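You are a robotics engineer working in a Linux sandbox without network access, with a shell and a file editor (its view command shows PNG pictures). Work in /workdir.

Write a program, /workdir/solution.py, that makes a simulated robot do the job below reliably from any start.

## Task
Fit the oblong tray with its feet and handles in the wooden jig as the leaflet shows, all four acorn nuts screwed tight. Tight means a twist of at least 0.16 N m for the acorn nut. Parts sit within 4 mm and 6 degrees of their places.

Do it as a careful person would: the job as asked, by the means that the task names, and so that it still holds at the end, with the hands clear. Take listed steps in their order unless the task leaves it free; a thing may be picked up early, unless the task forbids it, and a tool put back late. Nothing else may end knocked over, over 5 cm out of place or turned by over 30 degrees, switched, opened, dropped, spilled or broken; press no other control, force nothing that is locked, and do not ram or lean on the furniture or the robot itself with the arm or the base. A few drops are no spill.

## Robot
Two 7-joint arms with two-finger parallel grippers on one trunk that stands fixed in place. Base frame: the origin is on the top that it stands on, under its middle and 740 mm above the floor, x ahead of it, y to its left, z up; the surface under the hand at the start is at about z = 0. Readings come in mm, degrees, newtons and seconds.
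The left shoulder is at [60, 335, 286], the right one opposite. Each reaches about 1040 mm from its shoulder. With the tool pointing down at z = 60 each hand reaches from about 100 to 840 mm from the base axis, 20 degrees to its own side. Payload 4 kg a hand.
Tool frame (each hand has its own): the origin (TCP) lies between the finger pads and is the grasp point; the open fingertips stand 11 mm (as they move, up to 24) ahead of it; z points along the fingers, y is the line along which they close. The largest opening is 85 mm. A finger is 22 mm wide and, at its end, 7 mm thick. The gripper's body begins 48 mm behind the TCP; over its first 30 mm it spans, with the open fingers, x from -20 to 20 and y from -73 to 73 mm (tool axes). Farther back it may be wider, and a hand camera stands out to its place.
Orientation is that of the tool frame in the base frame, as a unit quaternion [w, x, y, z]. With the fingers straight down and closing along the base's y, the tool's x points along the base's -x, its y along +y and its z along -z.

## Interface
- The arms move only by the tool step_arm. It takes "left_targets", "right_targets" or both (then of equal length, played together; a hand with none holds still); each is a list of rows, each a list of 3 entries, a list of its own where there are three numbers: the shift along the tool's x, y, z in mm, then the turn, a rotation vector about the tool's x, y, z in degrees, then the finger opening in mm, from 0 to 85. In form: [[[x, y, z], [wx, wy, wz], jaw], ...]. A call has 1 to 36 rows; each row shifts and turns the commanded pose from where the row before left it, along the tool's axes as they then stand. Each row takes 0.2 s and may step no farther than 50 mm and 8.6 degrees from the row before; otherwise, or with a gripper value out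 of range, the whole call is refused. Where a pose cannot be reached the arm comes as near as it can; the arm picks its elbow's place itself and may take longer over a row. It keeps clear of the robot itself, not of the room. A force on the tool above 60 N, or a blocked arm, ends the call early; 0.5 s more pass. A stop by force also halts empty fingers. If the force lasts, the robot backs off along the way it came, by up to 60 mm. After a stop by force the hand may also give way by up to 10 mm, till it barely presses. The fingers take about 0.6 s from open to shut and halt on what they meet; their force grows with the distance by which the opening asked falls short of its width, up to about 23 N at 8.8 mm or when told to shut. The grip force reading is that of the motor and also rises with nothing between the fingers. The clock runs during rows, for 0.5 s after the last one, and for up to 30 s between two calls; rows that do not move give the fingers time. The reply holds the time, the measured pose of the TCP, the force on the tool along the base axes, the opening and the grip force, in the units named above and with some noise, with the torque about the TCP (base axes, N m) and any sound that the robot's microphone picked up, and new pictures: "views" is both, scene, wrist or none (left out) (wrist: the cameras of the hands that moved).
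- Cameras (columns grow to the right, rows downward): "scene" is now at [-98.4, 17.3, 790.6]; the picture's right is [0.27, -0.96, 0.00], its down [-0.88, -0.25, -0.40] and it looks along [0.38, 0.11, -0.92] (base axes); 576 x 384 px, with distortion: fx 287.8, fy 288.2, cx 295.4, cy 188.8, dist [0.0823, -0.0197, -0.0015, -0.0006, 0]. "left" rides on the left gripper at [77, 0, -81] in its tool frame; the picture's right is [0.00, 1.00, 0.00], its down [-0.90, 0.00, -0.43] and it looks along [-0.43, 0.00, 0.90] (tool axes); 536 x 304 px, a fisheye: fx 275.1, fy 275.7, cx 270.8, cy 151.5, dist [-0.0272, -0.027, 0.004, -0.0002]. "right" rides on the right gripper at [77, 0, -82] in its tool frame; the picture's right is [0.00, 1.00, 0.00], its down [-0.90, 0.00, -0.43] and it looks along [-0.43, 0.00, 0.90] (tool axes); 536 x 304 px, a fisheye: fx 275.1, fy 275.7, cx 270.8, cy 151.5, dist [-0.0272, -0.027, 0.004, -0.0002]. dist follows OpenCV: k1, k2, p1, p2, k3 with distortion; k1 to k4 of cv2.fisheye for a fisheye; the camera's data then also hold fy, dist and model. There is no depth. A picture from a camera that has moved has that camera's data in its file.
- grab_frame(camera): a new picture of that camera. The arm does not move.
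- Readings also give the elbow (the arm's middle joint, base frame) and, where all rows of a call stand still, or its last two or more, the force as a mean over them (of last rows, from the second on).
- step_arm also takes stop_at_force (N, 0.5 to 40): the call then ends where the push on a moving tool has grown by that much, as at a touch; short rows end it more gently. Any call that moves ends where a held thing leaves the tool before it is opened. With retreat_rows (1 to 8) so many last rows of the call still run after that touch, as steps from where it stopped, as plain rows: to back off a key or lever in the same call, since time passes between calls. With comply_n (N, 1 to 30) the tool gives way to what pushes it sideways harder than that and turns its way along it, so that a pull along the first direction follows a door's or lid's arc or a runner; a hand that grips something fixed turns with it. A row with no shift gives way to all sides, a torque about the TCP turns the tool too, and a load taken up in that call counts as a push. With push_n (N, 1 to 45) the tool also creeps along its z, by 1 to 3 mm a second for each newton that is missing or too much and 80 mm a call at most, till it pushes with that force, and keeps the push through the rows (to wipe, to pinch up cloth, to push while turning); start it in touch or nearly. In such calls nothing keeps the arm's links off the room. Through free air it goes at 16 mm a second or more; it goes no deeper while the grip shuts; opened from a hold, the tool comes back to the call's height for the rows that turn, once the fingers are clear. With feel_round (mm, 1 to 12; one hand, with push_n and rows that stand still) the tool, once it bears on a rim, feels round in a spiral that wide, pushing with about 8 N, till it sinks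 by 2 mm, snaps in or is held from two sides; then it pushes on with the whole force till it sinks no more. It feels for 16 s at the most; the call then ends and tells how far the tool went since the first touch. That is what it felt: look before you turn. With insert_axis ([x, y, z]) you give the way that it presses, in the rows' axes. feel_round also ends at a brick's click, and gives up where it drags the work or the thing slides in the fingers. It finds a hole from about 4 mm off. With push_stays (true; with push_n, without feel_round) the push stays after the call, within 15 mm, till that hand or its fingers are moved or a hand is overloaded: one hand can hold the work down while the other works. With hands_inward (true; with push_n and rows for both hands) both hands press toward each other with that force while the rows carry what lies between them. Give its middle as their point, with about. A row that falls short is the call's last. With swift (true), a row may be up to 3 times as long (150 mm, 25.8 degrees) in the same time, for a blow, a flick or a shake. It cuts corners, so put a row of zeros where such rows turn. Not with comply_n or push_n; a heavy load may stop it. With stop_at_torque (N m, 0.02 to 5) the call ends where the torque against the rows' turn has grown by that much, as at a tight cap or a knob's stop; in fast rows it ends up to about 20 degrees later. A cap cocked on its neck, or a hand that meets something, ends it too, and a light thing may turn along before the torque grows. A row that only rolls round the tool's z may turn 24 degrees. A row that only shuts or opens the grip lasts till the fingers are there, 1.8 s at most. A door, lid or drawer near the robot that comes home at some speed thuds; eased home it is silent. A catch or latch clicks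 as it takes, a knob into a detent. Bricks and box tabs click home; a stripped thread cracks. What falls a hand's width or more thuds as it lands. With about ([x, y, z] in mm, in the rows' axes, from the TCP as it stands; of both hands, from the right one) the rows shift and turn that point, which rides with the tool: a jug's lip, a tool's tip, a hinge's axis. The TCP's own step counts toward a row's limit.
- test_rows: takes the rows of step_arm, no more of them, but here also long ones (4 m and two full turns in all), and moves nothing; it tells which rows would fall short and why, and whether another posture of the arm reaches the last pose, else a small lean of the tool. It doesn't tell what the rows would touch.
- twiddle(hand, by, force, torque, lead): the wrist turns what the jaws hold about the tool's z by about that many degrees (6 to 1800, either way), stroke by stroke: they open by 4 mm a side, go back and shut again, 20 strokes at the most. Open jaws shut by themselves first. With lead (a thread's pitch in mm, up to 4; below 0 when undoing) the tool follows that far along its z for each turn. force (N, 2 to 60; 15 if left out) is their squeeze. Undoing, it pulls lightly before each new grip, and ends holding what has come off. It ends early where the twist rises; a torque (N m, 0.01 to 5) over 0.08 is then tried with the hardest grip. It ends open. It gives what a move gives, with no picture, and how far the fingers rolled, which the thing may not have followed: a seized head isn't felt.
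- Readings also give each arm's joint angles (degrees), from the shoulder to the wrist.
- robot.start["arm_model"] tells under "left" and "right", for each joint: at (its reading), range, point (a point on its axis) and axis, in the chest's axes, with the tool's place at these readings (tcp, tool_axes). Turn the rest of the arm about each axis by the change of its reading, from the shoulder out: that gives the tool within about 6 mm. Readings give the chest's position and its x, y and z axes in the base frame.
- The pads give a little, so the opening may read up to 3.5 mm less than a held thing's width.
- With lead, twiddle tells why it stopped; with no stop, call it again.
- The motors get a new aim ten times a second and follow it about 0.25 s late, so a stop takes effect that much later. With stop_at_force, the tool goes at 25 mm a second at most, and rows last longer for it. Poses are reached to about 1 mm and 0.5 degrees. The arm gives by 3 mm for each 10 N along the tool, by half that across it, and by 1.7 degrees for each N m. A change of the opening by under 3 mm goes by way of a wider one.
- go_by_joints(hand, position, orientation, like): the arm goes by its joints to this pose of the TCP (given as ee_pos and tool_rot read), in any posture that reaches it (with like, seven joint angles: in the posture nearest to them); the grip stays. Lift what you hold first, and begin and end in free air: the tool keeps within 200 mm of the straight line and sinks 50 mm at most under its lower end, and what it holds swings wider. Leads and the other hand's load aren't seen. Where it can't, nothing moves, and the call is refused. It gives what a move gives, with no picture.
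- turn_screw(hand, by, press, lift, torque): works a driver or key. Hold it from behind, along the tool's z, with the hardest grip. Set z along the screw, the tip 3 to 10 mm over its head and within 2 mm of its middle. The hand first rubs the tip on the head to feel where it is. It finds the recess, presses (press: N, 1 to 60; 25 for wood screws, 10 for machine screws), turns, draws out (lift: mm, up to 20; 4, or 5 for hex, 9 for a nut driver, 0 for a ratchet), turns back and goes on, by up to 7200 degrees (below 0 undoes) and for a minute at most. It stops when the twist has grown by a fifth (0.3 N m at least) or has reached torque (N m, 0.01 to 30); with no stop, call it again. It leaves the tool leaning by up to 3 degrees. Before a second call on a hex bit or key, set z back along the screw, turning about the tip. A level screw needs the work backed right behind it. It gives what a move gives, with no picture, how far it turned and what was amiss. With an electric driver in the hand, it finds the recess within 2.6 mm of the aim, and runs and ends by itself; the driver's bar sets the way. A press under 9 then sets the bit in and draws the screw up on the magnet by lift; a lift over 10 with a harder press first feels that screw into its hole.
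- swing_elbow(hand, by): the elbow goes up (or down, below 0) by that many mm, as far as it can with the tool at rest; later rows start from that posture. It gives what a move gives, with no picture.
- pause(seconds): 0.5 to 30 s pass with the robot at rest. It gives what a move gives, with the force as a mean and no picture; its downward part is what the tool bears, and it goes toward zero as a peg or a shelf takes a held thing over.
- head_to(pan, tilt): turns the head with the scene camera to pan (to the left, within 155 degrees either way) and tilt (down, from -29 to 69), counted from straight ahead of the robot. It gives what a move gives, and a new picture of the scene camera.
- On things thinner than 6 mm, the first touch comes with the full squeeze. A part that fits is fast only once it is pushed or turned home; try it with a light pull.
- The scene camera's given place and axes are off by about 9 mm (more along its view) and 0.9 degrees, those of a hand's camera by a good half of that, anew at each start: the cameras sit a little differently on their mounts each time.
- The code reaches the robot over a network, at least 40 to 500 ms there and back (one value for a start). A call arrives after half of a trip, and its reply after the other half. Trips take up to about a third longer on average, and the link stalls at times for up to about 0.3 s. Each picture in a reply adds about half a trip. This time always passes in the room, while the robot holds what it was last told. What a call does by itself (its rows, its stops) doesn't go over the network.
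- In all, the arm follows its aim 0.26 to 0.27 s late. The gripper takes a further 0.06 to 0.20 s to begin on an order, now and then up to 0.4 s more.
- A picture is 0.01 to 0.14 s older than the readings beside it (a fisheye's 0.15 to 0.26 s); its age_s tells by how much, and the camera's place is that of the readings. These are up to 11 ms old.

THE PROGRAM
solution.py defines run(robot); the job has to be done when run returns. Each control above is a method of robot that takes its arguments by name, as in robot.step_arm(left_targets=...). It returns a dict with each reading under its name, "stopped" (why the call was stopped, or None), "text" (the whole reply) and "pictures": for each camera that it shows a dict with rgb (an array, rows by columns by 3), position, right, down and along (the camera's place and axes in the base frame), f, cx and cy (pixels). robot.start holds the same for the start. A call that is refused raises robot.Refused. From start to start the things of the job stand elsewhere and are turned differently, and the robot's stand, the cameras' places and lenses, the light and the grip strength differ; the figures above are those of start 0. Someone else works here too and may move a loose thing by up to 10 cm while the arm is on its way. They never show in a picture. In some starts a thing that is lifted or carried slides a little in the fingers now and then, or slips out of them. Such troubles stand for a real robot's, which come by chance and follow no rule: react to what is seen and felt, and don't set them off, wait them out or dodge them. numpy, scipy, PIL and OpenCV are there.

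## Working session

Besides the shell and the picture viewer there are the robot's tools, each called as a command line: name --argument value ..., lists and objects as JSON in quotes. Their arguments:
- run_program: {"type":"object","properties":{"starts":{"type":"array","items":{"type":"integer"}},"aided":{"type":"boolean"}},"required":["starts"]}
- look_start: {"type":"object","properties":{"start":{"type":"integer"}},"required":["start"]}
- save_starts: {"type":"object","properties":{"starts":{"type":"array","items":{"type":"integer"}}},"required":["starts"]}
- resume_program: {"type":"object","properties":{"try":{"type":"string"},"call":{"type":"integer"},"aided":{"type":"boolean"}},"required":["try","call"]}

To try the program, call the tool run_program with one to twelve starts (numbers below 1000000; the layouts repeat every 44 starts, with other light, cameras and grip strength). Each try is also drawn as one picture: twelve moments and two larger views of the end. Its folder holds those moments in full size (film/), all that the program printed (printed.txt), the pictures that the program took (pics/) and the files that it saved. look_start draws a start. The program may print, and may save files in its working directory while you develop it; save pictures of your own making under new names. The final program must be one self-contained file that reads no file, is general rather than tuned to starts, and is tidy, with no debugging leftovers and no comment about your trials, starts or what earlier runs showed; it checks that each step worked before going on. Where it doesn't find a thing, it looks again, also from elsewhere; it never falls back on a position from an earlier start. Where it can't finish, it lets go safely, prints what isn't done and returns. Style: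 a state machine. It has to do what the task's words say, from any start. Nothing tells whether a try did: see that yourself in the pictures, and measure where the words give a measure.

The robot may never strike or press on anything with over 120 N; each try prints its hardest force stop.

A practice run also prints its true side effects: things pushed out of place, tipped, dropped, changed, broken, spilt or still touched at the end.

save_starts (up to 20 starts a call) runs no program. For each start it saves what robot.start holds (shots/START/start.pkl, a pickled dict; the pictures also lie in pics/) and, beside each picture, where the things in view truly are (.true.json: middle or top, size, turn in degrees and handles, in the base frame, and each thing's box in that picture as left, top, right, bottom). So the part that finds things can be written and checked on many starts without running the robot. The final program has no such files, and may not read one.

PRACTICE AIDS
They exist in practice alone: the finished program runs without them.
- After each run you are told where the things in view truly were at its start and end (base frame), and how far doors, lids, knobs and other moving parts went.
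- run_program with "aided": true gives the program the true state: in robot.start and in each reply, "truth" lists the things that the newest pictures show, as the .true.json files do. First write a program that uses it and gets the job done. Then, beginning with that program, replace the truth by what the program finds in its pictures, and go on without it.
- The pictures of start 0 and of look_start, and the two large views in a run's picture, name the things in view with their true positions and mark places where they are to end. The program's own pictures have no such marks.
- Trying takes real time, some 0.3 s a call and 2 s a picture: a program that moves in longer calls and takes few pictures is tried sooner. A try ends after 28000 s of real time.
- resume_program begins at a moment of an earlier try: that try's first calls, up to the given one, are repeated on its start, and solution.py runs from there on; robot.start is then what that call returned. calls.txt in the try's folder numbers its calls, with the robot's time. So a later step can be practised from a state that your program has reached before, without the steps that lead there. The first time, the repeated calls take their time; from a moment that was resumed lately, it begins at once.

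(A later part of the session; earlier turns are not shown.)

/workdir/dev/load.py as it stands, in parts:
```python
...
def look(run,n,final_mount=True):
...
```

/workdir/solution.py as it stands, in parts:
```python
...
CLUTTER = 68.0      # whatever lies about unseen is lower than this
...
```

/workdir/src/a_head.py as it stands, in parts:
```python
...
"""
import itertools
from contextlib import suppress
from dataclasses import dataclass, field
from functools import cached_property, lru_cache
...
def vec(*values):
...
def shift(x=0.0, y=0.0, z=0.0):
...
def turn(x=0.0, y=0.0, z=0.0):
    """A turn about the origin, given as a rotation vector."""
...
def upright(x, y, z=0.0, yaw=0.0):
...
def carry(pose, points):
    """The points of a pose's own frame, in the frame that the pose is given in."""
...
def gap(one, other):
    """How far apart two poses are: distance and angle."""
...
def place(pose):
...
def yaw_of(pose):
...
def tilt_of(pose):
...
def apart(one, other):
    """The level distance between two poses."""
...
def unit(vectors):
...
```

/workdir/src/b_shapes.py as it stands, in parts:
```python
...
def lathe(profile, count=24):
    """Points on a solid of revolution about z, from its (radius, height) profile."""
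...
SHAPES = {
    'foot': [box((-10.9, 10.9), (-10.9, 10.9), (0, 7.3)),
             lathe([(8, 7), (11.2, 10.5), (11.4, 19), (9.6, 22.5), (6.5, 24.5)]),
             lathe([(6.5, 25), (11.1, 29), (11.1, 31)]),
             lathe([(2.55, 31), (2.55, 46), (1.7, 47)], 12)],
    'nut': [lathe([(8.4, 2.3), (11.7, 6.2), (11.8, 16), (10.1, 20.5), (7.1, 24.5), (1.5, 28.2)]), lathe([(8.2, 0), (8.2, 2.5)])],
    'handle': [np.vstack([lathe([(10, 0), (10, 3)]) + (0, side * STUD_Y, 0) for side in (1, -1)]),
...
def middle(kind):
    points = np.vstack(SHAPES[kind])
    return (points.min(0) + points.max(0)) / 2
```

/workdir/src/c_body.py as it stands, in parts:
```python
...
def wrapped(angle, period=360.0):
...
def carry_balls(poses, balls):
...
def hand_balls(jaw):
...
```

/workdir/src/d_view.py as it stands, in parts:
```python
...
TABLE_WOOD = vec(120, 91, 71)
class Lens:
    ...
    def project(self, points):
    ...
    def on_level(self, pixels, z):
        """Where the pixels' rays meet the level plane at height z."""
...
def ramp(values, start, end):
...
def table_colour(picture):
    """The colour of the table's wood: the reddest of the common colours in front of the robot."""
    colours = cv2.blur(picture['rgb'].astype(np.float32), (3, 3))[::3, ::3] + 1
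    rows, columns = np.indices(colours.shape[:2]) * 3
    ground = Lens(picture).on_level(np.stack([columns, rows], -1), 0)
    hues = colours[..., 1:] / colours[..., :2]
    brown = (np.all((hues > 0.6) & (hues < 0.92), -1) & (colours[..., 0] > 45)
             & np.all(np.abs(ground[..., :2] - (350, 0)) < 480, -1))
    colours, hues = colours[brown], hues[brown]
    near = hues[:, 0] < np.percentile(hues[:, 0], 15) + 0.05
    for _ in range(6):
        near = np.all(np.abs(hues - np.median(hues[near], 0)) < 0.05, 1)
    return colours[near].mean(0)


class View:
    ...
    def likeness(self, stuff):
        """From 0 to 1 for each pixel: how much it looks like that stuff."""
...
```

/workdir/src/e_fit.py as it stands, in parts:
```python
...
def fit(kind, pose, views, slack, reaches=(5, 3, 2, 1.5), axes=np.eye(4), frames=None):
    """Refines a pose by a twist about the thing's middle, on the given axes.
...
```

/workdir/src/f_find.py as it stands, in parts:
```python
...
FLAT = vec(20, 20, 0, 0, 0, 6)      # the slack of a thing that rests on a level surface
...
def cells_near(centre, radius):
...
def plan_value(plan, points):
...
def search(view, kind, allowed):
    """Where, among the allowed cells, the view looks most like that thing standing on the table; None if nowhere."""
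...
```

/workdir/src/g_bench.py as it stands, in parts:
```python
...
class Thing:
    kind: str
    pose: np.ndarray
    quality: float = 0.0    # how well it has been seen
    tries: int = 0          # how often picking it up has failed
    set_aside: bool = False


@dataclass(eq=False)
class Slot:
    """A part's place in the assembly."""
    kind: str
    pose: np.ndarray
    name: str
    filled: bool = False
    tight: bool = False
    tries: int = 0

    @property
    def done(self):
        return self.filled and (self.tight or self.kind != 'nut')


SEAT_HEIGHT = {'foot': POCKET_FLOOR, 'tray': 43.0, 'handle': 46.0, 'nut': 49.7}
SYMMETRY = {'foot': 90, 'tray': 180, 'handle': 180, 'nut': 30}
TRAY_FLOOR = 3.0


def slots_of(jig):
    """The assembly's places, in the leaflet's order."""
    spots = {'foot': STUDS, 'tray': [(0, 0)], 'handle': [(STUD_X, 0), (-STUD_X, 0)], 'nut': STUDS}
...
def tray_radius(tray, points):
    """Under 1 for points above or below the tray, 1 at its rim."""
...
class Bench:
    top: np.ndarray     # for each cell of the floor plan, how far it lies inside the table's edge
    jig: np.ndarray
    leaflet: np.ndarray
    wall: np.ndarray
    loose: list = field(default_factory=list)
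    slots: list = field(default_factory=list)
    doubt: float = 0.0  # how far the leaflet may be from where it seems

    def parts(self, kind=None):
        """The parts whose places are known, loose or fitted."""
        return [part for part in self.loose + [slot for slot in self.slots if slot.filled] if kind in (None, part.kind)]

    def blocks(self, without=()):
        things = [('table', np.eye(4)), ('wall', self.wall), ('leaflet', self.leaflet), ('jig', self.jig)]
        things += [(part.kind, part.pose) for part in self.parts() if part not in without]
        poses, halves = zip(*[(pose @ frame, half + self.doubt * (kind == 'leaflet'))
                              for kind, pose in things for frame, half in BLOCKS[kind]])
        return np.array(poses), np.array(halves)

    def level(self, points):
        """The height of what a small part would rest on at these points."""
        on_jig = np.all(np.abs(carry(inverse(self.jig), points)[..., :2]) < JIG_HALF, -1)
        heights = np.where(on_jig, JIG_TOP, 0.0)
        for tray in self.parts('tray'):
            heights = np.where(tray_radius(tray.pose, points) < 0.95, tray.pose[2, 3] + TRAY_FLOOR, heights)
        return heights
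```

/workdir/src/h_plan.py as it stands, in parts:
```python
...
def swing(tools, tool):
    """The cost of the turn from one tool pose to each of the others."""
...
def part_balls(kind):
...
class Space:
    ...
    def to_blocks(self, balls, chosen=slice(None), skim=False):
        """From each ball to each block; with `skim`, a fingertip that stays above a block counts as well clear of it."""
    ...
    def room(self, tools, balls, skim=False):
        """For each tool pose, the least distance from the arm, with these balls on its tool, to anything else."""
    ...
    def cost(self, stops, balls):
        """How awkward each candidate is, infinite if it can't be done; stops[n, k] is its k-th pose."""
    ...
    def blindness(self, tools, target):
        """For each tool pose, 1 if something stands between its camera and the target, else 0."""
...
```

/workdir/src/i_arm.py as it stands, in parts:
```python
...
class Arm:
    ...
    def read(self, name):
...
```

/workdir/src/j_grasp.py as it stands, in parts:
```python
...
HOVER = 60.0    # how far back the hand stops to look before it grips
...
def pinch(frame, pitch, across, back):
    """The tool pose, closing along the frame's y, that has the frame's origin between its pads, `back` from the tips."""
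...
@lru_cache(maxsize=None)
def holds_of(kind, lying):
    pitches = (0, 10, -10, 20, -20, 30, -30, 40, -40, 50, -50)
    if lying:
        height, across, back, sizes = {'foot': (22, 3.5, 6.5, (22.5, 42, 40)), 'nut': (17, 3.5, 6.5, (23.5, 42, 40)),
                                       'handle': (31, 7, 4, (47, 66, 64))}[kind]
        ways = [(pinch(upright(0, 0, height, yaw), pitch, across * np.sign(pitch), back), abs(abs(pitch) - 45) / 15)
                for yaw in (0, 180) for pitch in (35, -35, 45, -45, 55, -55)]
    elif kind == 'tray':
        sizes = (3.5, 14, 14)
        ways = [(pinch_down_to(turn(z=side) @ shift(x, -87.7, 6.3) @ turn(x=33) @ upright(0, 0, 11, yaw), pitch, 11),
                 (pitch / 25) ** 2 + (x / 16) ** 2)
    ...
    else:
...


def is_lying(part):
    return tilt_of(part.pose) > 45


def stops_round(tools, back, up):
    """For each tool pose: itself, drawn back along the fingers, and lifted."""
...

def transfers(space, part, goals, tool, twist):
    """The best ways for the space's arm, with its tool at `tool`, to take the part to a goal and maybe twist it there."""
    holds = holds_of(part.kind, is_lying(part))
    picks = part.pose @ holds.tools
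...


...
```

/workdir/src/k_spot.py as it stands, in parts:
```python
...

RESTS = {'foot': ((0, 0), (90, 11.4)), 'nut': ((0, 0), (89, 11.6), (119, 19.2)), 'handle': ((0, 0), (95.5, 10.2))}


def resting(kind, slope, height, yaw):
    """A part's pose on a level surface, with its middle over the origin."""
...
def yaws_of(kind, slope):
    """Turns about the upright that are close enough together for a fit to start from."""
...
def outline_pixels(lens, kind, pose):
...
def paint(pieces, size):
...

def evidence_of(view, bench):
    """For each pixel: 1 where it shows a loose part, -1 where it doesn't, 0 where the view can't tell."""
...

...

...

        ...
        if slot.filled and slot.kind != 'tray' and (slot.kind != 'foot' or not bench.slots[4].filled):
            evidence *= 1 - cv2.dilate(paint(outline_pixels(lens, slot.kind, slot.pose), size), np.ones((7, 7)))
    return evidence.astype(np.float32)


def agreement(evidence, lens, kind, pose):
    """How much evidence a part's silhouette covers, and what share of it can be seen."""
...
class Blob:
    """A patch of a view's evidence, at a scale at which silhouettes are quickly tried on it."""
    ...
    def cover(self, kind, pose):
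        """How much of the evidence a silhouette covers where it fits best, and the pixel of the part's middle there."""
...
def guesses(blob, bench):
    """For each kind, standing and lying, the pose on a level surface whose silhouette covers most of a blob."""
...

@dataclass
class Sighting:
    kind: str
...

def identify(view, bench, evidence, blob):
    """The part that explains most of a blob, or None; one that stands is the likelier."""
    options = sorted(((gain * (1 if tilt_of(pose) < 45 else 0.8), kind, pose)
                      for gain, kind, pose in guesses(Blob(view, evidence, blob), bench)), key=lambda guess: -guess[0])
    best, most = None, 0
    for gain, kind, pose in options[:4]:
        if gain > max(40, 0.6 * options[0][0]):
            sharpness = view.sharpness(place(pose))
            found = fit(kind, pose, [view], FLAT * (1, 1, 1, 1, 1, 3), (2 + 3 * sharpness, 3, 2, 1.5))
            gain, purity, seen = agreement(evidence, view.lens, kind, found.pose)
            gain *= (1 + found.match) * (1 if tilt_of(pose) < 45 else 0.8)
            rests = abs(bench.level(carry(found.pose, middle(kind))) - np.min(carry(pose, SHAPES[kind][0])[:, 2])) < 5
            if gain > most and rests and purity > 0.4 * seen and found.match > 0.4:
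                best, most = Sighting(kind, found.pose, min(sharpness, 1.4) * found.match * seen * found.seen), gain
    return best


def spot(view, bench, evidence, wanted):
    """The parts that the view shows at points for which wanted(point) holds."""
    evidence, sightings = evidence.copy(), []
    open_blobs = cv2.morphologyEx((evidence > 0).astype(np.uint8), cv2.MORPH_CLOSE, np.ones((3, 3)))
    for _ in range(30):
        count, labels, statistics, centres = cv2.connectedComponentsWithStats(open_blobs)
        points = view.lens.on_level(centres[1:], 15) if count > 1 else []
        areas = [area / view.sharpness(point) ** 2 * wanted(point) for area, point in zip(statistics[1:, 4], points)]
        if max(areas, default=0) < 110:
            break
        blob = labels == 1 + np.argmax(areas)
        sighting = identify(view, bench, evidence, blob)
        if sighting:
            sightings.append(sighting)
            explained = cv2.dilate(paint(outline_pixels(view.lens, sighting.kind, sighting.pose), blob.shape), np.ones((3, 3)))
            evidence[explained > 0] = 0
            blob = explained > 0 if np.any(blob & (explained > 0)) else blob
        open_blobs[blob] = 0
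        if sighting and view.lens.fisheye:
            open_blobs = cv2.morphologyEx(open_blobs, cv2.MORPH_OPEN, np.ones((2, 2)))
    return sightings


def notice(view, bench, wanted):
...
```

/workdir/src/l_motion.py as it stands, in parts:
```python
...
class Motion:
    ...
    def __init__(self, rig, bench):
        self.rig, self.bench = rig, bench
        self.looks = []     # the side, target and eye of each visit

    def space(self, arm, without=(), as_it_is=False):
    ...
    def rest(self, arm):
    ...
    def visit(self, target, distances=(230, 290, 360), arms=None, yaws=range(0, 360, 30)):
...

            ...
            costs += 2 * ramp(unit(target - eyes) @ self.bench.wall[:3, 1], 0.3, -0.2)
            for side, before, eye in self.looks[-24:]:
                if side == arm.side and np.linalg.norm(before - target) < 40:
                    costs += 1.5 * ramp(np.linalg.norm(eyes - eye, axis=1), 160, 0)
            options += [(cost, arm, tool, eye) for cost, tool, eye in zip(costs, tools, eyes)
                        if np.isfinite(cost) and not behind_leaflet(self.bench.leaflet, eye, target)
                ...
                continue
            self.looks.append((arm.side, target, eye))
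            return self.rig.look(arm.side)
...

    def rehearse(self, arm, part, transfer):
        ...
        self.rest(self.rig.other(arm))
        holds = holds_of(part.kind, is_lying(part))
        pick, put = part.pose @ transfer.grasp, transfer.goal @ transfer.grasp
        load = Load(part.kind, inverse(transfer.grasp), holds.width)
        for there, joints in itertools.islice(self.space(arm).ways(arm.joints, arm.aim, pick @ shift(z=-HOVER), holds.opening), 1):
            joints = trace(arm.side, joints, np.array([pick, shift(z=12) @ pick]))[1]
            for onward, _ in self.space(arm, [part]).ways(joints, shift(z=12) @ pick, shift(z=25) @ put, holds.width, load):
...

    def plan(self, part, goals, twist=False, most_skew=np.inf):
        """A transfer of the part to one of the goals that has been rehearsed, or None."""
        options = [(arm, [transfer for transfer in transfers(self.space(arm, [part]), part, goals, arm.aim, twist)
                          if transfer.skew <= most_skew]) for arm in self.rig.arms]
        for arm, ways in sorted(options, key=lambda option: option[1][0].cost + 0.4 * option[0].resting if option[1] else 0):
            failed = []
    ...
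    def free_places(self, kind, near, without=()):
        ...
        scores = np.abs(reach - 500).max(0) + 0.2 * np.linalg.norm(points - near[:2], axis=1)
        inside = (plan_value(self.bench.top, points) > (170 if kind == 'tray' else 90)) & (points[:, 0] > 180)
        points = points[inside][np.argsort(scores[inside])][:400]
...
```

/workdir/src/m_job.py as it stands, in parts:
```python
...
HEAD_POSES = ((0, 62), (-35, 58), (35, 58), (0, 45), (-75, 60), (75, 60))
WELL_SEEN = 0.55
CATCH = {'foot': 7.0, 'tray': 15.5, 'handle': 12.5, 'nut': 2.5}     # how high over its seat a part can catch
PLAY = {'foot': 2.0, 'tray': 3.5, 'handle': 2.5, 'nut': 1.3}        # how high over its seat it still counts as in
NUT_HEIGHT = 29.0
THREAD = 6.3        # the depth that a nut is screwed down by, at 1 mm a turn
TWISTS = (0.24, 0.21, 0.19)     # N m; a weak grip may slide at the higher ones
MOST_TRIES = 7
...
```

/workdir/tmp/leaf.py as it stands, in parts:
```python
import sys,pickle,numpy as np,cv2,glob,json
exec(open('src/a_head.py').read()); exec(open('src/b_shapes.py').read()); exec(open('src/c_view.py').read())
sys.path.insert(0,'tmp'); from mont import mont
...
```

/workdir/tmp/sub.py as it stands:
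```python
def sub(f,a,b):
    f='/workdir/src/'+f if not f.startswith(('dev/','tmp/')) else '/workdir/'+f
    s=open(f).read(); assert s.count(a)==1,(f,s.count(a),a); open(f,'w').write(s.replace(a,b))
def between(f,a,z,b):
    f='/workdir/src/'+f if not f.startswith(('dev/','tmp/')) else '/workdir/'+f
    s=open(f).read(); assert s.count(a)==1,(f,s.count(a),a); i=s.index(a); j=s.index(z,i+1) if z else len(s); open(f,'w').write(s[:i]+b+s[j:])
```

```bash
cd /workdir && cat dev/load.py tmp/drops.py tmp/v2.py tmp/d1.py dev/x_drop.py tmp/lg.sh; sed -n 1,112p src/c_body.py | grep -n "^def \|^[A-Z_]* =" 
```

```text
import glob as _g, sys as _s, pickle, json, time
_s.path.insert(0,'/workdir/tmp')
from mont import mont
for _f in sorted(_g.glob('/workdir/src/[a-z]_*.py')): exec(compile(open(_f).read(),_f,'exec'))
np.set_printoptions(precision=2,suppress=True,linewidth=200)
def start(s): return pickle.load(open(f'/workdir/shots/{s}/start.pkl','rb'))
def snap(r,n):
    d=pickle.load(open(_g.glob(f'/workdir/runs/{r:03d}*/snap_{n:03d}_*')[0],'rb')); return d
def truth(s):
    out=[]
    for c in('scene','left','right'):
        for t in json.load(open(f'/workdir/shots/{s}/pics/000_{c}.true.json'))['things']:
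            if not any(t['name']==o['name'] and np.allclose(t['centre'],o['centre'],atol=3) for o in out): out.append(t)
    return out
def tool_of(r,side):
    q=r[side+'_tool_rot']; T=shift(*r[side+'_ee_pos']); T[:3,:3]=Rotation.from_quat([*q[1:],q[0]]).as_matrix(); return T
MOUNT0={'left':vec(3.54,-12.16,-10.15,-0.49,-0.5,0.04),'right':vec(-0.75,-0.72,0.02,-0.27,0,-0.26),'scene':vec(1.96,-0.7,8,-0.26,0.17,0.1)}
_cams={}
def cams(s):
    if s not in _cams:
        st=start(s); _cams[s]={c:Camera(table_colour(st['pictures'][c]),MOUNT0[c].copy() if s==0 else np.zeros(6)) for c in('scene','left','right')}
    return _cams[s]
def mkview(pic,r,name,cam):
    B=[TRUNK]; blocks=[]
    for side in SIDES:
        T=tool_of(r,side); w=min(85,max(0,r[side+'_gripper_width']))
        if side==name: blocks=[carry(T,b) for b in finger_blocks(w)]
        else: B.append(carry_balls(T,hand_balls(round(w))))
        B.append(link_balls(side,vec(*r[side+'_elbow']),wrist_of(T)))
    return View(pic,cam,np.vstack(B),blocks)
def startview(s,name):
    st=start(s); return mkview(st['pictures'][name],st,name,cams(s)[name])
def snapview(r,n):
    d=snap(r,n); p=d['pic']
    name='scene' if p['model']!='fisheye' else min(SIDES,key=lambda s:np.linalg.norm(vec(*d['last'][s+'_ee_pos'])-p['position']))
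    v=mkview(p,d['last'],name,cams(0)[name]); v.tool=tool_of(d['last'],name) if name!='scene' else None; v.truth=d.get('truth'); v.last=d['last']
    return v
def draw(view,items,k=2,crop=None,reach=1.5):
    im=cv2.resize((255*np.clip(view.picture['rgb']/255.,0,1)**0.75).astype(np.uint8)[...,::-1],None,fx=k,fy=k,interpolation=cv2.INTER_CUBIC)
    for kind,pose in items:
        P,_=edge_points(kind,pose,view.lens)
        for u in view.lens.project(carry(pose,P)): cv2.circle(im,tuple(np.round((u+.5)*k-.5).astype(int)),1 if k>3 else 0,(255,0,0),-1)
        if reach:
            for u in Edges(view,kind,pose,reach).pixels: cv2.circle(im,tuple(np.round((u+.5)*k-.5).astype(int)),1 if k>3 else 0,(0,255,0),-1)
    if crop:
        c=view.lens.project(carry(items[0][1],middle(items[0][0])))*k
        im=cv2.getRectSubPix(im,crop,(float(round(c[0])),float(round(c[1]))))
    return im
def tpose(t):
    """true pose of an upright thing"""
    return upright(*t['centre'][:2],t['foot_top_z'][0],t['yaw'])
KIND={'tray foot':'foot','oblong tray':'tray','tray handle':'handle','acorn nut':'nut','leaflet':'leaflet'}
def ps(P): return f"{place(P).round(2)} yaw {yaw_of(P):.2f} tilt {tilt_of(P):.2f}"
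def home(side): return shift(300, 305 * OUTWARD[side], 830) @ turn(y=-35) @ turn(z=180) @ DOWN @ shift(z=HAND)
def parked(side):
    T=home(side); return np.vstack([carry_balls(T,hand_balls(40)),link_balls(side,posture(side,T)[1],wrist_of(T))])
def truebench(s,L=None):
    L=L or pickle.load(open('/workdir/dev/layouts.pkl','rb')); l=L[s]; T=truth(s)
    tray=[tpose(t) for t in T if 'oblong' in t['name']][0]
    lf=[tpose(t) for t in T if 'leaflet' in t['name']][0]
    jig=l.get('cjig')
    if jig is None: jig=shift(*(place(tray)-place(l['tray']))*(0.8,0.8,0))@l['jig']
    b=Bench(l['top'],jig,lf,l.get('cwall',l['wall']@shift(y=10)))
    b.loose=[Thing(KIND[t['name']],tpose(t)) for t in T if KIND.get(t['name']) in SEAT_HEIGHT]; b.slots=slots_of(jig)
    return b
import zlib
def look(run,n,final_mount=True):
    D=sorted(_g.glob(f'/workdir/runs/{run}*'),key=len)[0]; d=pickle.loads(zlib.decompress(open(f'{D}/look_{n:03d}.pkl','rb').read()))
    d['pic']['rgb']=cv2.imdecode(d['pic']['rgb'],1); mount=d['mount']
    if final_mount and not mount.any():
        st=sorted(_g.glob(f'{D}/state_*'))
        if st: mount=state(st[0])['cameras'][d['name']].mount
    v=mkview(d['pic'],d['last'],d['name'],Camera(d['wood'],mount)); v.d=d; v.truth=d['truth']; v.number=n
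    if d['name']!='scene': v.tool=tool_of(d['last'],d['name'])
    if d['bench']:
        B=d['bench']; v.bench=Bench(B['top'].astype(float),B['jig'],B['leaflet'],B['wall'],[Thing(*p) for p in B['loose']],slots_of(B['jig']))
        for s,f in zip(v.bench.slots,B['filled']): s.filled=f
    return v
class _U(pickle.Unpickler):
    def persistent_load(self,n): return globals()[n]
def state(f):
    import io; return _U(io.BytesIO(zlib.decompress(open(f,'rb').read()))).load()
exec(open('dev/load.py').read())
import re,ast
def drops(run='029'):
    out=[]
    for D in sorted(_g.glob(f'/workdir/runs/{run}_start*')):
        for l in open(D+'/log.txt'):
            m=re.match(r"DROP (\w+) (\[.*?\]) from \[.*?\] (\{.*\})",l)
            if m: out.append((D.split('/')[-1],m[1],eval(m[2]),ast.literal_eval(m[3])))
    return out
exec(open('tmp/drops.py').read()); exec(open('tmp/ex.py').read())
import sys
N=int(sys.argv[1]); rng=np.random.default_rng(1); ims=[]
for run,kind,ns,t in drops():
    V=[look(run,n) for n in ns][:N]; b=V[0].bench; c=vec(*t['centre']); b.loose=[p for p in b.loose if np.linalg.norm(carry(p.pose,middle(p.kind))-c)>20 or p.kind=='tray']
    t0=time.time(); R=examine(V,b,c+rng.normal(0,6,3))
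    if not R: print(run,ns[0],kind,t['tilt'],'NONE'); continue
    s,k,f,g,pu,se,rel=R[0]; ax=f.pose[:3,2]
    riv=[r for r in R if r[1]!=k or r[2].pose[:3,2]@ax<0.85]
    print(f"{run[9:]} {ns[0]} {kind:6} t{t['tilt']:3} -> {k:6} t{tilt_of(f.pose):3.0f} err {(carry(f.pose,middle(k))-c).round(1)} m{f.match:.2f} snug{f.snug:.2f} s{f.seen:.2f} pur{pu:.2f} se{se:.2f} rel{rel:.2f} n{len(R)} rival {riv[0][0]/s if riv else 0:.2f} {time.time()-t0:.1f}s", '  <<<<<' if k!=kind or abs(tilt_of(f.pose)-t['tilt'])>12 else '')
exec(open('dev/load.py').read())
import glob
class FakeRobot:
    class Refused(Exception): pass
def restore(f):
    k=state(f); r=FakeRobot(); r.start={**k['reading'],'pictures':{}}; r.test_rows=lambda **a:{}
    job=Job(r); job.bench,job.rig.cameras,job.stage=k['bench'],k['cameras'],k['stage']; job.motion=Motion(job.rig,job.bench); job.motion.looks=k['looks']
    for a,v in zip(job.rig.arms,k['arms']): vars(a).update(v)
    if k['task']: job.task=Task(**{**k['task'],'arm':k['task']['arm'] and job.rig.arms[SIDES.index(k['task']['arm'])]})
    job.motion.rest=lambda arm:None
    return job
# data collection: drop parts at random places, take four views of each
_RNG = None
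def _collect(self):
    global _RNG
    b = self.bench; _RNG = np.random.default_rng(int(abs(b.jig[0, 3]) * 1000) % 9973)
    parts = [p for p in b.loose if p.kind != 'tray' and p.quality >= WELL_SEEN]; parts.sort(key=lambda p: _RNG.random() - 0.5 * (p.kind == 'foot'))
    tray = b.parts('tray')[0]
    try: self.measure_tray(tray)
    except Mishap as m: print('no tray', m)
    for part in parts:
        try:
            if not self.take_on(part, None): continue
            if self.approach() != self.grasp: continue
            self.grasp(); arm = self.task.arm; kind = arm.load.kind
            for _ in range(12):
                u = _RNG.random()
                if u < 0.3: p = carry(b.jig, (*(vec(*STUDS[_RNG.integers(4)]) + _RNG.normal(0, 9, 2)), 0))
                elif u < 0.55: p = carry(b.jig, (_RNG.uniform(-145, 145), _RNG.choice([-1, 1]) * _RNG.uniform(60, 92), 0))
                elif u < 0.85: p = carry(tray.pose, (_RNG.uniform(-140, 140), _RNG.uniform(-90, 90), 0))
                else: p = place(self.task.transfer.goal)
                if min(np.linalg.norm(p[:2] - o.pose[:2, 3]) for o in b.loose if o.kind != 'tray') < 55: continue
                pose = arm.tool @ arm.load.pose; pose[:3, 3] = *p[:2], 72
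                try: self.motion.go(arm, pose @ turn(*_RNG.normal(0, 7, 3)) @ inverse(arm.load.pose)); break
                except NoWay: pass
            arm.grip(arm.width + 20); arm.load = None; self.rig.call('pause', seconds=2.0); arm.move(shift(z=40) @ arm.aim)
            p = place(arm.tool) * (1, 1, 0) + (0, 0, 20)
            self.motion.visit(p, (290, 360))
            T = [t for t in _S['truth'] if _KIND.get(t['name']) == kind and all(np.linalg.norm(carry(o.pose, middle(o.kind)) - t['centre']) > 8 for o in b.loose)]
            t = min(T, key=lambda t: np.linalg.norm(p - t['centre'])); c = vec(*t['centre'])
            views = [self.motion.visit(c + _RNG.normal(0, 5, 3), (200, 250, 300)) for _ in range(4)]
            t = min([t for t in _S['truth'] if _KIND.get(t['name']) == kind], key=lambda t: np.linalg.norm(c - t['centre']))
            print('DROP', kind, [v.number for v in views], 'from', p.round(), t)
            b.loose.append(Thing(kind, shift(*(vec(*t['centre']) - middle(kind))), 1.0))
        except Mishap as m:
            print('mishap', m)
            for a in self.rig.arms:
                if a.load and not a.holding: a.load = None
                if a.load: a.grip(50); a.load = None
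                a.glide(shift(z=50) @ a.aim)
        except Exception: print('CRASH', _tb.format_exc())
    return None
Job.choose = _collect
#!/bin/bash
# lg.sh RUN FROM TO : log lines between sim times
awk -v a=$2 -v b=$3 '/^\[[0-9]+s/{t=substr($1,2)+0} t>=a && t<=b' /workdir/runs/$1/log.txt | sed -E "s/, 'hardest press[^}]*so far': '[0-9]+ N'//; s/, 'stops so far': [0-9]+//" | grep -v "^ *#[0-9]* [a-z_]* {'\(hardest press of base, trunk or arm so far': '[0-9]* N'\|stops so far': [0-9]*\)}$" | grep -v "swing {" | cut -c1-${4:-250}
5:SIDES = ('left', 'right')
6:OUTWARD = {'left': 1, 'right': -1}
7:SHOULDER = {side: vec(60, 330 * OUTWARD[side], 286) for side in SIDES}
9:SPAN = (256.0, 725.0)                       # from the shoulder to the wrist
10:JOINT_LOW = vec(-170, -120, -1, 2, -165, 14, -168)
11:JOINT_HIGH = vec(170, 120, 1, 144, 165, 115, 168)
12:DOWN = np.diag([-1.0, 1.0, -1.0, 1.0])      # the tool, pointing down and closing along y
13:OPEN = 85.0
16:def wrapped(angle, period=360.0):
20:def wrist_of(tools):
24:def posture(side, tools):
45:def forward(side, joints):
57:def trace(side, joints, tools):
67:def finger_blocks(jaw):
78:def balls_in(points):
87:def balls_along(start, end, radius, count):
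93:def carry_balls(poses, balls):
99:def hand_balls(jaw):
105:def link_balls(side, elbow, wrist):
109:TRUNK = np.vstack([balls_along((-30, 0, 115), (-95, 0, 600), 28, 14), balls_along((-55, 0, 100), (48, 0, 100), 34, 4),
```

```bash
cd /workdir && cat > tmp/e1.py <<'EOF'
exec(open('/workdir/tmp/sub.py').read())
sub('b_shapes.py', """[lathe([(8.4, 2.3), (11.7, 6.2), (11.8, 16), (10.1, 20.5), (7.1, 24.5), (1.5, 28.2)]), lathe([(8.2, 0), (8.2, 2.5)])]""",
    """[lathe([(8.2, 0), (11.7, 7), (11.8, 17), (10.1, 21.5), (7.1, 25.5), (1.5, 29)])]""")
sub('b_shapes.py', """    return (points.min(0) + points.max(0)) / 2
""", """    return (points.min(0) + points.max(0)) / 2


def underside(kind, pose):
    \"\"\"The height of a thing's lowest point.\"\"\"
    return carry(pose, np.vstack(SHAPES[kind]))[:, 2].min()
""")
sub('d_view.py', """    colours, hues = colours[brown], hues[brown]
""", """    if np.count_nonzero(brown) < 100:
        return TABLE_WOOD
    colours, hues = colours[brown], hues[brown]
""")
sub('g_bench.py', """    quality: float = 0.0    # how well it has been seen
    tries: int = 0          # how often picking it up has failed
    set_aside: bool = False
""", """    quality: float = 0.0    # how well it has been seen
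    sure: bool = False      # whether it is more than a hint
    tries: int = 0          # how often a hand has gone for it
    set_aside: bool = False

    @property
    def centre(self):
        return carry(self.pose, middle(self.kind))

    @property
    def fallen(self):
        return self.kind != 'tray' and tilt_of(self.pose) > 25

    @property
    def astray(self):
        \"\"\"Whether it does anything but stand on the table.\"\"\"
        return tilt_of(self.pose) > 1 or abs(self.pose[2, 3]) > 1
""")
sub('g_bench.py', """        return self.filled and (self.tight or self.kind != 'nut')
""", """        return self.filled and (self.tight or self.kind != 'nut')

    def holds(self, part):
        \"\"\"Whether a part has come to rest right here; a nut may still stand on the tip of its stud.\"\"\"
        if part.kind == self.kind == 'nut':
            return apart(part.pose, self.pose) < 6 and part.pose[2, 3] > self.pose[2, 3] - 2 and not part.fallen
        turns = wrapped(yaw_of(part.pose) - yaw_of(self.pose), SYMMETRY[self.kind])
        return (part.kind == self.kind and gap(part.pose, self.pose)[0] < 2.8
                and max(abs(turns), tilt_of(part.pose)) < (7 if self.kind == 'foot' else 2.5))
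""")
sub('g_bench.py', """    doubt: float = 0.0  # how far the leaflet may be from where it seems

""", """    doubt: float = 0.0  # how far the leaflet may be from where it seems
    untouched: bool = True

    def next_slot(self):
        return next((slot for slot in self.slots if not slot.done), None)

    def missing(self):
        \"\"\"The kinds of which a part is neither in its slot nor sure to lie anywhere.\"\"\"
        wanted = Counter(slot.kind for slot in self.slots if not slot.filled)
        return set(wanted - Counter(part.kind for part in self.loose if part.sure))

    def small_parts(self):
        return [part for part in self.loose if part.kind != 'tray']

""")
sub('a_head.py', "import itertools\n", "import itertools\nfrom collections import Counter\n")

# ---- spotter
sub('k_spot.py', """RESTS = {'foot': ((0, 0), (90, 11.4)), 'nut': ((0, 0), (89, 11.6), (119, 19.2)), 'handle': ((0, 0), (95.5, 10.2))}
""", """WELL_SEEN = 0.55

# How each part can rest on a level surface: the slope of its axis, and the height of its origin.
RESTS = {'foot': ((0, 0), (90, 11.4)), 'nut': ((0, 0), (89, 11.6), (119, 19.2)), 'handle': ((0, 0), (95.5, 10.2))}
SLOPES = {'foot': (0, 35, 62, 90, 120), 'nut': (0, 45, 89, 119), 'handle': (0, 40, 70, 95.5, 120)}
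""")
sub('k_spot.py', """def evidence_of(view, bench):""", """def shadow(lens, thing, margin):
    \"\"\"The pixels that a thing covers, with a margin round them.\"\"\"
    image = paint(outline_pixels(lens, thing.kind, thing.pose), (lens.height, lens.width))
    return cv2.dilate(image, np.ones((2 * margin + 1, 2 * margin + 1))) > 0


def evidence_of(view, bench):""")
sub('k_spot.py', """            evidence *= 1 - cv2.dilate(paint(outline_pixels(lens, slot.kind, slot.pose), size), np.ones((7, 7)))
    return evidence.astype(np.float32)
""", """            evidence[shadow(lens, slot, 3)] = 0
    return evidence.astype(np.float32)


def unclaimed(evidence, lens, bench):
    \"\"\"The evidence without that of the parts that are sure.\"\"\"
    evidence = evidence.copy()
    for part in bench.small_parts():
        if part.sure:
            evidence[shadow(lens, part, 2)] = 0
    return evidence


def patches_of(evidence):
    return cv2.morphologyEx((evidence > 0).astype(np.uint8), cv2.MORPH_CLOSE, np.ones((3, 3)))
""")
between('k_spot.py', "@dataclass\nclass Sighting:", None, '''def identify(view, bench, evidence, blob):
    """The part that explains most of a blob, or None; one that stands is the likelier.

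    Its quality runs from about 0.2 for a glimpse to over 1 for a close look.
    """
    options = sorted(((gain * (1 if tilt_of(pose) < 45 else 0.8), kind, pose)
                      for gain, kind, pose in guesses(Blob(view, evidence, blob), bench)), key=lambda guess: -guess[0])
    best, most = None, 0
    for gain, kind, pose in options[:4]:
        if gain > max(40, 0.6 * options[0][0]):
            sharpness = view.sharpness(place(pose))
            found = fit(kind, pose, [view], FLAT * (1, 1, 1, 1, 1, 3), (2 + 3 * sharpness, 3, 2, 1.5))
            gain, purity, seen = agreement(evidence, view.lens, kind, found.pose)
            gain *= (1 + found.match) * (1 if tilt_of(pose) < 45 else 0.8)
            rests = abs(bench.level(carry(found.pose, middle(kind))) - underside(kind, pose)) < 5
            if gain > most and rests and purity > 0.4 * seen and found.match > 0.4:
                best, most = Thing(kind, found.pose, min(sharpness, 1.4) * found.match * seen * found.seen), gain
    return best


def spot(view, bench, evidence, wanted):
    """The parts that the view shows at points for which wanted(point) holds; brass that fits no shape is a faint hint."""
    evidence, open_blobs, sightings = evidence.copy(), patches_of(evidence), []
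    for _ in range(30):
        count, labels, statistics, centres = cv2.connectedComponentsWithStats(open_blobs)
        points = view.lens.on_level(centres[1:], 15) if count > 1 else []
        areas = [area / view.sharpness(point) ** 2 * wanted(point) for area, point in zip(statistics[1:, 4], points)]
        if max(areas, default=0) < 110:
            break
        blob, point = labels == 1 + np.argmax(areas), points[np.argmax(areas)]
        sighting = identify(view, bench, evidence, blob)
        if sighting:
            sightings.append(sighting)
            explained = shadow(view.lens, sighting, 1)
            evidence[explained] = 0
            blob = explained if np.any(blob & explained) else blob
        elif view.lens.fisheye and max(areas) * view.likeness('bare brass')[blob].mean() > 90:
            level = float(bench.level(point))
            sightings.append(Thing('nut', shift(*view.lens.on_level(view.lens.project(point), level + 15)[:2], level)))
        open_blobs[blob] = 0
        if sighting and view.lens.fisheye:
            open_blobs = cv2.morphologyEx(open_blobs, cv2.MORPH_OPEN, np.ones((2, 2)))
    return sightings


def overlap(one, other):
    """Whether two parts claim the same room."""
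    first, second = (carry_balls(part.pose, part_balls(part.kind)) for part in (one, other))
    return np.min(cdist(first[:, :2], second[:, :2]) - first[:, 3:] - second[:, 3]) < -6


def notice(view, bench, wanted):
    """Brings the bench's small loose parts up to date with a view; once things may have fallen, it only gives hints."""
    evidence = evidence_of(view, bench)
    for part in [part for part in bench.small_parts() if wanted(place(part.pose))]:
        _, purity, seen = agreement(evidence, view.lens, part.kind, part.pose)
        pixel = view.lens.project(part.centre)
        if seen > 0.6 and purity < -0.5 * seen and np.all((pixel > 8) & (pixel < vec(*evidence.shape[::-1]) - 8)):
            if not part.sure:
                bench.loose.remove(part)
            part.sure, part.quality = False, 0.0
    for sighting in spot(view, bench, evidence if bench.untouched else unclaimed(evidence, view.lens, bench), wanted):
        rivals = [part for part in bench.small_parts() if overlap(part, sighting)]
        if all(sighting.quality > min(0.7, part.quality) and (bench.untouched or not part.sure) for part in rivals):
            kept = min(rivals, key=lambda part: apart(part.pose, sighting.pose), default=sighting)
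            kept.kind, kept.pose, kept.quality = sighting.kind, sighting.pose, sighting.quality
            kept.sure = bench.untouched and kept.quality >= WELL_SEEN and not kept.astray
            bench.loose = [part for part in bench.loose if part not in rivals] + [kept]


# ---------------------------------------------------------------- making out a part from several sides

def blob_near(view, evidence, point):
    """The largest blob of evidence round a point, or None."""
    _, labels, statistics, centres = cv2.connectedComponentsWithStats(patches_of(evidence))
    scale = view.sharpness(point)
    areas = statistics[:, 4] / scale ** 2 * ramp(np.linalg.norm(centres - view.lens.project(point), axis=1) / scale, 60, 15)
    areas[0] = 0
    return Blob(view, evidence, labels == areas.argmax()) if areas.max() > 80 else None


def crossing(blobs, pixels, near):
    """The point that comes nearest to the rays through a pixel of each blob's view."""
    rays = [blob.lens.rays(pixel) for blob, pixel in zip(blobs, pixels)]
    normals = [np.eye(3) - np.outer(ray, ray) for ray in rays]
    pulls = [normal @ place(blob.lens.pose) for normal, blob in zip(normals, blobs)]
    return np.linalg.solve(sum(normals) + 1e-3 * np.eye(3), sum(pulls) + 1e-3 * near)


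def rough_poses(blobs, point):
    """The kinds and poses whose silhouettes cover most of the blobs."""
    centre, options = crossing(blobs, [blob.centre for blob in blobs], point), []
    for kind, slopes in SLOPES.items():
        for pose in (turn(z=yaw) @ turn(y=slope) @ shift(*-middle(kind)) for slope in slopes for yaw in yaws_of(kind, slope)):
            gains, pixels = zip(*[blob.cover(kind, shift(*centre) @ pose) for blob in blobs])
            options.append((sum(gains), kind, shift(*crossing(blobs, pixels, point)) @ pose))
    options.sort(key=lambda option: -option[0])
    return [(kind, pose) for gain, kind, pose in options[:12] if gain >= 0.85 * options[0][0]]


def at_rest(views, bench, kind, found):
    """A fitted pose, brought flat onto the surface under it where the views allow that."""
    centre, axis = carry(found.pose, middle(kind)), found.pose[:3, 2]
    slope, height = min(RESTS[kind], key=lambda rest: abs(rest[0] - tilt_of(found.pose)))
    yaw = np.degrees(np.arctan2(axis[1], axis[0])) if slope else yaw_of(found.pose)
    pose = shift(*centre[:2], float(bench.level(centre))) @ resting(kind, slope, height, yaw)
    if abs(slope - tilt_of(found.pose)) < (22 if kind == 'nut' else 12) and abs(carry(pose, middle(kind))[2] - centre[2]) < 4.5:
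        flat = fit(kind, pose, views, FLAT, (3, 2, 1.5))
        if flat.match > found.match - 0.12:
            return flat.pose
    return found.pose


def examine(views, bench, point):
    """The small part near a point, however it lies; None if the views show none."""
    evidences = [unclaimed(evidence_of(view, bench), view.lens, bench) for view in views]
    blobs = [blob for blob in map(blob_near, views, evidences, itertools.repeat(point)) if blob]
    best, most = None, 0
    for kind, pose in rough_poses(blobs, point) if len(blobs) > 1 else []:
        found = fit(kind, pose, views, (5, 5, 5, 15, 15, 15), (5, 3, 2, 1.5, 1.5))
        gains, purities, _ = zip(*[agreement(evidence, view.lens, kind, found.pose) for evidence, view in zip(evidences, views)])
        gain = sum(gain / view.sharpness(point) ** 2 for gain, view in zip(gains, views)) * (found.snug + 0.3)
        if gain > most and found.match > 0.55 and np.mean(purities) > 0.15 and -5 < underside(kind, found.pose) < CLUTTER:
            best, most = (kind, found), gain
    return best and Thing(best[0], at_rest(views, bench, *best), best[1].match)


def examine_tray(views, pose):
    """The tray, which lies about at that pose, on the table or on top of something; None if the views don't show it."""
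    starts = [pose]
    for view in views:
        found, eye = search(view, 'tray', cells_near(place(pose), 170)), place(view.lens.pose)
        starts += [shift(*(eye - place(found.pose)) * z / eye[2]) @ found.pose for z in (0, 25, 50) if found]
    found = max((fit('tray', start, views, (20, 20, 20, 6, 6, 6), (24, 16, 10, 6, 4, 3, 2, 1.5)) for start in starts),
                key=lambda found: found.match)
    flat = fit('tray', upright(*place(found.pose)[:2], 0, yaw_of(found.pose)), views, FLAT, (8, 5, 3, 2, 1.5))
    found = flat if flat.match > found.match - 0.12 and abs(found.pose[2, 3]) < 6 else found
    return Thing('tray', found.pose, found.match) if found.match > 0.45 else None


def relocate(view, part):
    """A fit of a part that should be just where it was last seen; one that is astray is only looked for there."""
    if part.kind == 'tray':
        return fit('tray', part.pose, [view], (0.3, 6, 0, 0, 0, 0.3), (12, 8, 5, 3, 2, 1.5), axes=part.pose)
    if part.astray:
        return fit(part.kind, part.pose, [view], (0.4, 0.4, 0, 0, 0, 1), (5, 3, 2, 1.5))
    starts = [shift(x, y) @ part.pose @ turn(z=yaw) for x, y in ((0, 0), (3, 0), (-3, 0), (0, 3), (0, -3))
              for yaw in ((0, 30, -30) if part.kind == 'foot' else (0,))]
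    return max((fit(part.kind, start, [view], FLAT * (1, 1, 1, 1, 1, 3), (7, 4, 2, 1.5)) for start in starts),
               key=lambda found: found.snug)
''')

# ---- holds
between('j_grasp.py', "def holds_of(kind, lying):", "    elif kind == 'tray':", '''def holds_of(kind, fallen=False):
    pitches = (0, 10, -10, 20, -20, 30, -30, 40, -40, 50, -50)
    if fallen:
        height, across, back, sizes = {'foot': (22, 3.5, 6.5, (22.5, 42, 40)), 'nut': (17, 3.5, 6.5, (23.5, 42, 40)),
                                       'handle': (31, 7, 4, (47, 66, 64))}[kind]
        ways = [(pinch(upright(0, 0, height, yaw), sign * pitch, sign * across * (pitch < 60), back), abs(pitch - 45) / 15)
                for yaw in range(0, 360, 180 if kind == 'handle' else 15) for pitch in (35, 45, 55, 72, 90) for sign in (1, -1)]
''')
sub('j_grasp.py', """def is_lying(part):
    return tilt_of(part.pose) > 45


""", "")
sub('j_grasp.py', """    holds = holds_of(part.kind, is_lying(part))
    picks = part.pose @ holds.tools
    costs = holds.costs + swing(picks, tool) + space.cost(stops_round(picks, HOVER, 15), hand_balls(holds.opening))
    costs += space.blindness(stops_round(picks, HOVER, 15)[:, :3], carry(part.pose, middle(part.kind))).sum(1)
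""", """    holds = holds_of(part.kind, part.fallen)
    picks = part.pose @ holds.tools
    costs = holds.costs + swing(picks, tool) + space.cost(stops_round(picks, HOVER, 15), hand_balls(holds.opening))
    costs += space.blindness(stops_round(picks, HOVER, 15)[:, :3], part.centre).sum(1)
    if part.fallen:
        costs += np.where(picks[:, 2, 2] > -0.5, np.inf, 4 * np.abs(picks[:, 2, 1]))
    for failure in failures:
        costs += 3 * ((np.linalg.norm(picks[:, :3, 3] - place(failure), axis=1) < 30) & (swing(picks, failure) < 0.06))
""")
sub('j_grasp.py', '''def transfers(space, part, goals, tool, twist):
    """The best ways for the space's arm, with its tool at `tool`, to take the part to a goal and maybe twist it there."""
''', '''def transfers(space, part, goals, tool, twist, failures):
    """The best ways for the space's arm, with its tool at `tool`, to take the part to a goal and maybe twist it there.

    It shuns the tool poses at which picking up has failed before.
    """
''')
sub('j_grasp.py', """@dataclass
class Transfer:""", '''def as_it_lies(kind, pose):
    """A part's pose, turned as it is, on the table with its middle over the origin."""
    return shift(*-carry(pose, middle(kind))[:2], -underside(kind, pose)) @ pose


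@dataclass
class Transfer:''')

# ---- motion
sub('l_motion.py', """        self.looks = []     # the side, target and eye of each visit
""", """        self.looks = []     # the target and the line of sight of each visit
        self.failures = []  # the tool poses at which picking up has failed
""")
sub('l_motion.py', """            for side, before, eye in self.looks[-24:]:
                if side == arm.side and np.linalg.norm(before - target) < 40:
                    costs += 1.5 * ramp(np.linalg.norm(eyes - eye, axis=1), 160, 0)
""", """            for before, sight in self.looks[-24:]:
                if np.linalg.norm(before - target) < 40:
                    costs += 2 * ramp(unit(target - eyes) @ sight, 0.75, 1)
""")
sub('l_motion.py', "self.looks.append((arm.side, target, eye))", "self.looks.append((target, unit(target - eye)))")
sub('l_motion.py', "holds_of(part.kind, is_lying(part))", "holds_of(part.kind, part.fallen)")
sub('l_motion.py', """        options = [(arm, [transfer for transfer in transfers(self.space(arm, [part]), part, goals, arm.aim, twist)
                          if transfer.skew <= most_skew]) for arm in self.rig.arms]
""", """        options = [(arm, [transfer for transfer in transfers(self.space(arm, [part]), part, goals, arm.aim, twist, self.failures)
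                          if transfer.skew <= most_skew]) for arm in self.rig.arms if len(goals)]
""")
between('l_motion.py', "        inside = (plan_value(self.bench.top, points) > (170", None, '''        ahead = (plan_value(self.bench.top, points) > 90) & (points[:, 0] > 180)
        poses = np.array([upright(*point, 0, yaw) for point in points[ahead][np.argsort(scores[ahead])][:400]
                          for yaw in range(0, 360, 45)])
        x, y, radius = {'tray': (55, 0, 130), 'handle': (0, 30, 70)}.get(kind, (0, 0, 65))
        balls = carry_balls(poses, np.array([(x, y, 15, radius), (-x, -y, 15, radius)]))
        space = self.space(self.rig.arms[0], without)
        clear = ((space.to_blocks(balls, space.frames[:, 2, 3] > 0).min(-1) > 0) & (plan_value(self.bench.top, balls) > radius)
                 & (tray_radius(self.bench.jig, balls[..., :3]) > 1 + radius / 150))
        chosen = []
        for pose in poses[clear.all(1)]:
            if len(chosen) < 32 and not any(0 < apart(pose, other) < 70 for other in chosen):
                chosen.append(pose)
        return np.array(chosen).reshape(-1, 4, 4)
''')
EOF
python3 tmp/e1.py && grep -n "def carry_balls" -A4 src/c_body.py
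```

```text
93:def carry_balls(poses, balls):
94-    centres = balls[:, :3] @ np.swapaxes(poses[..., :3, :3], -1, -2) + poses[..., None, :3, 3]
95-    return np.concatenate([centres, np.broadcast_to(balls[:, 3:], centres.shape[:-1] + (1,))], -1)
96-
97-
```

```bash
cd /workdir && grep -h "fit approach" runs/027*/log.txt | cut -c1-150; grep -h "fit grasp" runs/027*/log.txt | awk '{print $4, $10, $11}' | sort | awk '{k=$1; a[k]=a[k]" "$2"/"$3} END{for(k in a) print k, a[k]}' | cut -c1-700
```

```text
      fit approach L40 tray (326.2 375.1 0.0 y25.2 t0.0) m0.45 s0.68 d[ 1.1 -2.3  0.   0.   0.   0.5] err[0.2 -1.9 -0.4 y0.2 T0 z0]
      fit approach L42 tray (213.9 270.9 0.0 y102.2 t0.0) m0.45 s0.55 d[-12.3  -2.6   0.    0.    0.    0.3] err[-15.1 -1.1 -10.4 y-0.8 T4 z-3]
      fit approach L43 tray (217.9 271.8 0.0 y101.7 t0.0) m0.43 s0.60 d[ 4.   0.9  0.   0.   0.  -0.5] err[-11.1 -0.2 -10.4 y-1.3 T4 z-3]
      fit approach L44 tray (213.0 270.8 0.0 y101.6 t0.0) m0.48 s0.59 d[-4.9 -1.   0.   0.   0.  -0.1] err[-13.0 -1.2 -10.4 y-1.4 T4 z-3]
      fit approach L45 tray (214.5 271.2 0.0 y101.2 t0.0) m0.34 s0.58 d[ 1.5  0.4  0.   0.   0.  -0.4] err[-11.5 -0.8 -10.4 y-1.8 T4 z-3]
      fit approach L48 tray (223.9 270.9 9.3 y103.0 t4.6) m0.52 s0.60 d[-2.7 -0.7 -0.1 -0.   0.   0.1] err[-2.8 -0.5 -1.1 y-0.0 T4 z-3]
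      fit approach L48 tray (896.6 145.8 0.0 y19.2 t0.0) m0.65 s0.67 d[ 0.7 -2.2  0.   0.   0.   0.3] err[0.6 -3.2 -0.4 y0.2 T0 z0]
      fit approach L45 tray (202.5 -97.6 0.0 y100.4 t0.0) m0.62 s0.52 d[-2.3 -0.4  0.   0.   0.  -0.2] err[-2.5 -0.6 -0.4 y-0.6 T0 z0]
      fit approach L44 tray (895.6 4.3 0.0 y62.3 t0.0) m0.58 s0.62 d[-1.2  0.6  0.   0.   0.  -0.3] err[0.6 1.3 -0.4 y-0.7 T0 z0]
      fit approach L52 tray (330.6 381.5 0.0 y131.1 t0.0) m0.46 s0.57 d[-2.4 -2.2  0.   0.   0.   1.1] err[-3.4 -2.5 -0.4 y1.1 T0 z0]
      fit approach L49 tray (814.1 126.3 0.0 y38.1 t0.0) m0.70 s0.58 d[ 1.2 -1.6  0.   0.   0.  -0.4] err[1.1 -1.7 -0.4 y0.1 T0 z0]
      fit approach L56 tray (389.9 469.2 0.0 y18.1 t0.0) m0.72 s0.60 d[ 0.3 -1.   0.   0.   0.   0.3] err[0.9 0.2 -0.4 y0.1 T0 z0]
      fit approach L68 tray (938.1 144.6 0.0 y137.5 t0.0) m0.58 s0.67 d[ 1.6  1.7  0.   0.   0.  -0.4] err[1.1 1.6 -0.4 y-0.5 T0 z0]
      fit approach L70 tray (785.6 279.1 0.0 y134.2 t0.0) m0.85 s0.58 d[-0.  -0.   0.   0.   0.  -0.1] err[-0.4 -0.9 -0.4 y-0.8 T0 z0]
      fit approach L61 tray (875.3 13.5 0.0 y68.8 t0.0) m0.65 s0.65 d[ 1.4 -0.6  0.   0.   0.  -0.4] err[2.3 -0.5 -0.4 y-0.2 T0 z0]
      fit approach L48 tray (399.5 373.1 0.0 y147.8 t0.0) m0.44 s0.59 d[-1.7 -2.8  0.   0.   0.   0.6] err[-0.5 -2.9 -0.4 y-0.2 T0 z0]
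      fit approach L50 tray (326.3 383.8 0.0 y26.0 t0.0) m0.62 s0.58 d[ 0.6 -1.2  0.   0.   0.   0.4] err[1.3 -1.2 -0.4 y0.0 T0 z0]
      fit approach L52 tray (318.2 336.9 0.0 y44.7 t0.0) m0.73 s0.59 d[-0.4  0.4  0.   0.   0.  -0.2] err[0.2 0.9 -0.4 y-0.3 T0 z0]
nut  m0.41/s0.57 m0.49/s0.58 m0.52/s0.58 m0.65/s0.60 m0.66/s0.57 m0.71/s0.60 m0.74/s0.56 m0.74/s0.58 m0.76/s0.57 m0.77/s0.57 m0.77/s0.58 m0.77/s0.59 m0.78/s0.58 m0.78/s0.59 m0.80/s0.57 m0.80/s0.58 m0.83/s0.58 m0.83/s0.62 m0.84/s0.57 m0.84/s0.60 m0.84/s0.60 m0.85/s0.60 m0.86/s0.57 m0.86/s0.58 m0.86/s0.58 m0.86/s0.61 m0.87/s0.57 m0.87/s0.57 m0.87/s0.62 m0.89/s0.57 m0.89/s0.58 m0.89/s0.61 m0.90/s0.56 m0.90/s0.62 m0.91/s0.57 m0.91/s0.58 m0.91/s0.60 m0.91/s0.63 m0.92/s0.59 m0.93/s0.59 m0.93/s0.60 m0.94/s0.57 m0.94/s0.58 m0.94/s0.59 m0.94/s0.61 m0.95/s0.60 m0.95/s0.61 m0.95/s0.62 m0.96/s0.56 m0.96/s0.59 m0.96/s0.63 m0.98/s0.54 m0.98/s0.59
foot  m0.29/s0.51 m0.57/s0.51 m0.58/s0.52 m0.59/s0.49 m0.63/s0.49 m0.64/s0.60 m0.70/s0.54 m0.71/s0.57 m0.76/s0.48 m0.79/s0.52 m0.79/s0.55 m0.80/s0.57 m0.81/s0.49 m0.81/s0.49 m0.81/s0.54 m0.82/s0.47 m0.82/s0.50 m0.82/s0.50 m0.82/s0.53 m0.82/s0.55 m0.82/s0.58 m0.84/s0.51 m0.84/s0.51 m0.84/s0.51 m0.84/s0.52 m0.84/s0.64 m0.85/s0.52 m0.85/s0.55 m0.85/s0.56 m0.86/s0.49 m0.86/s0.50 m0.86/s0.51 m0.87/s0.52 m0.87/s0.54 m0.87/s0.55 m0.88/s0.50 m0.88/s0.51 m0.88/s0.53 m0.88/s0.53 m0.89/s0.34 m0.89/s0.49 m0.89/s0.57 m0.90/s0.49 m0.90/s0.50 m0.91/s0.47 m0.91/s0.49 m0.91/s0.49 m0.91/s0.49 m0.91/s0.56 m0.91/s0.60 m0.92/s0.50 m0.92/s0.56 m0.93/s0.51 m0.94/s0.49 m0.94/s0.50 m0.94/s0.51 m0.96/s0.49 m0.98/s0.4
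handle  m0.86/s0.65 m0.87/s0.62 m0.87/s0.62 m0.88/s0.60 m0.88/s0.61 m0.88/s0.61 m0.89/s0.57 m0.89/s0.58 m0.89/s0.61 m0.89/s0.66 m0.90/s0.58 m0.90/s0.61 m0.90/s0.62 m0.91/s0.60 m0.92/s0.63 m0.93/s0.59 m0.93/s0.59 m0.93/s0.61 m0.93/s0.63 m0.93/s0.63 m0.98/s0.55 m0.98/s0.59 m1.00/s0.51 m1.00/s0.53 m1.00/s0.54
```

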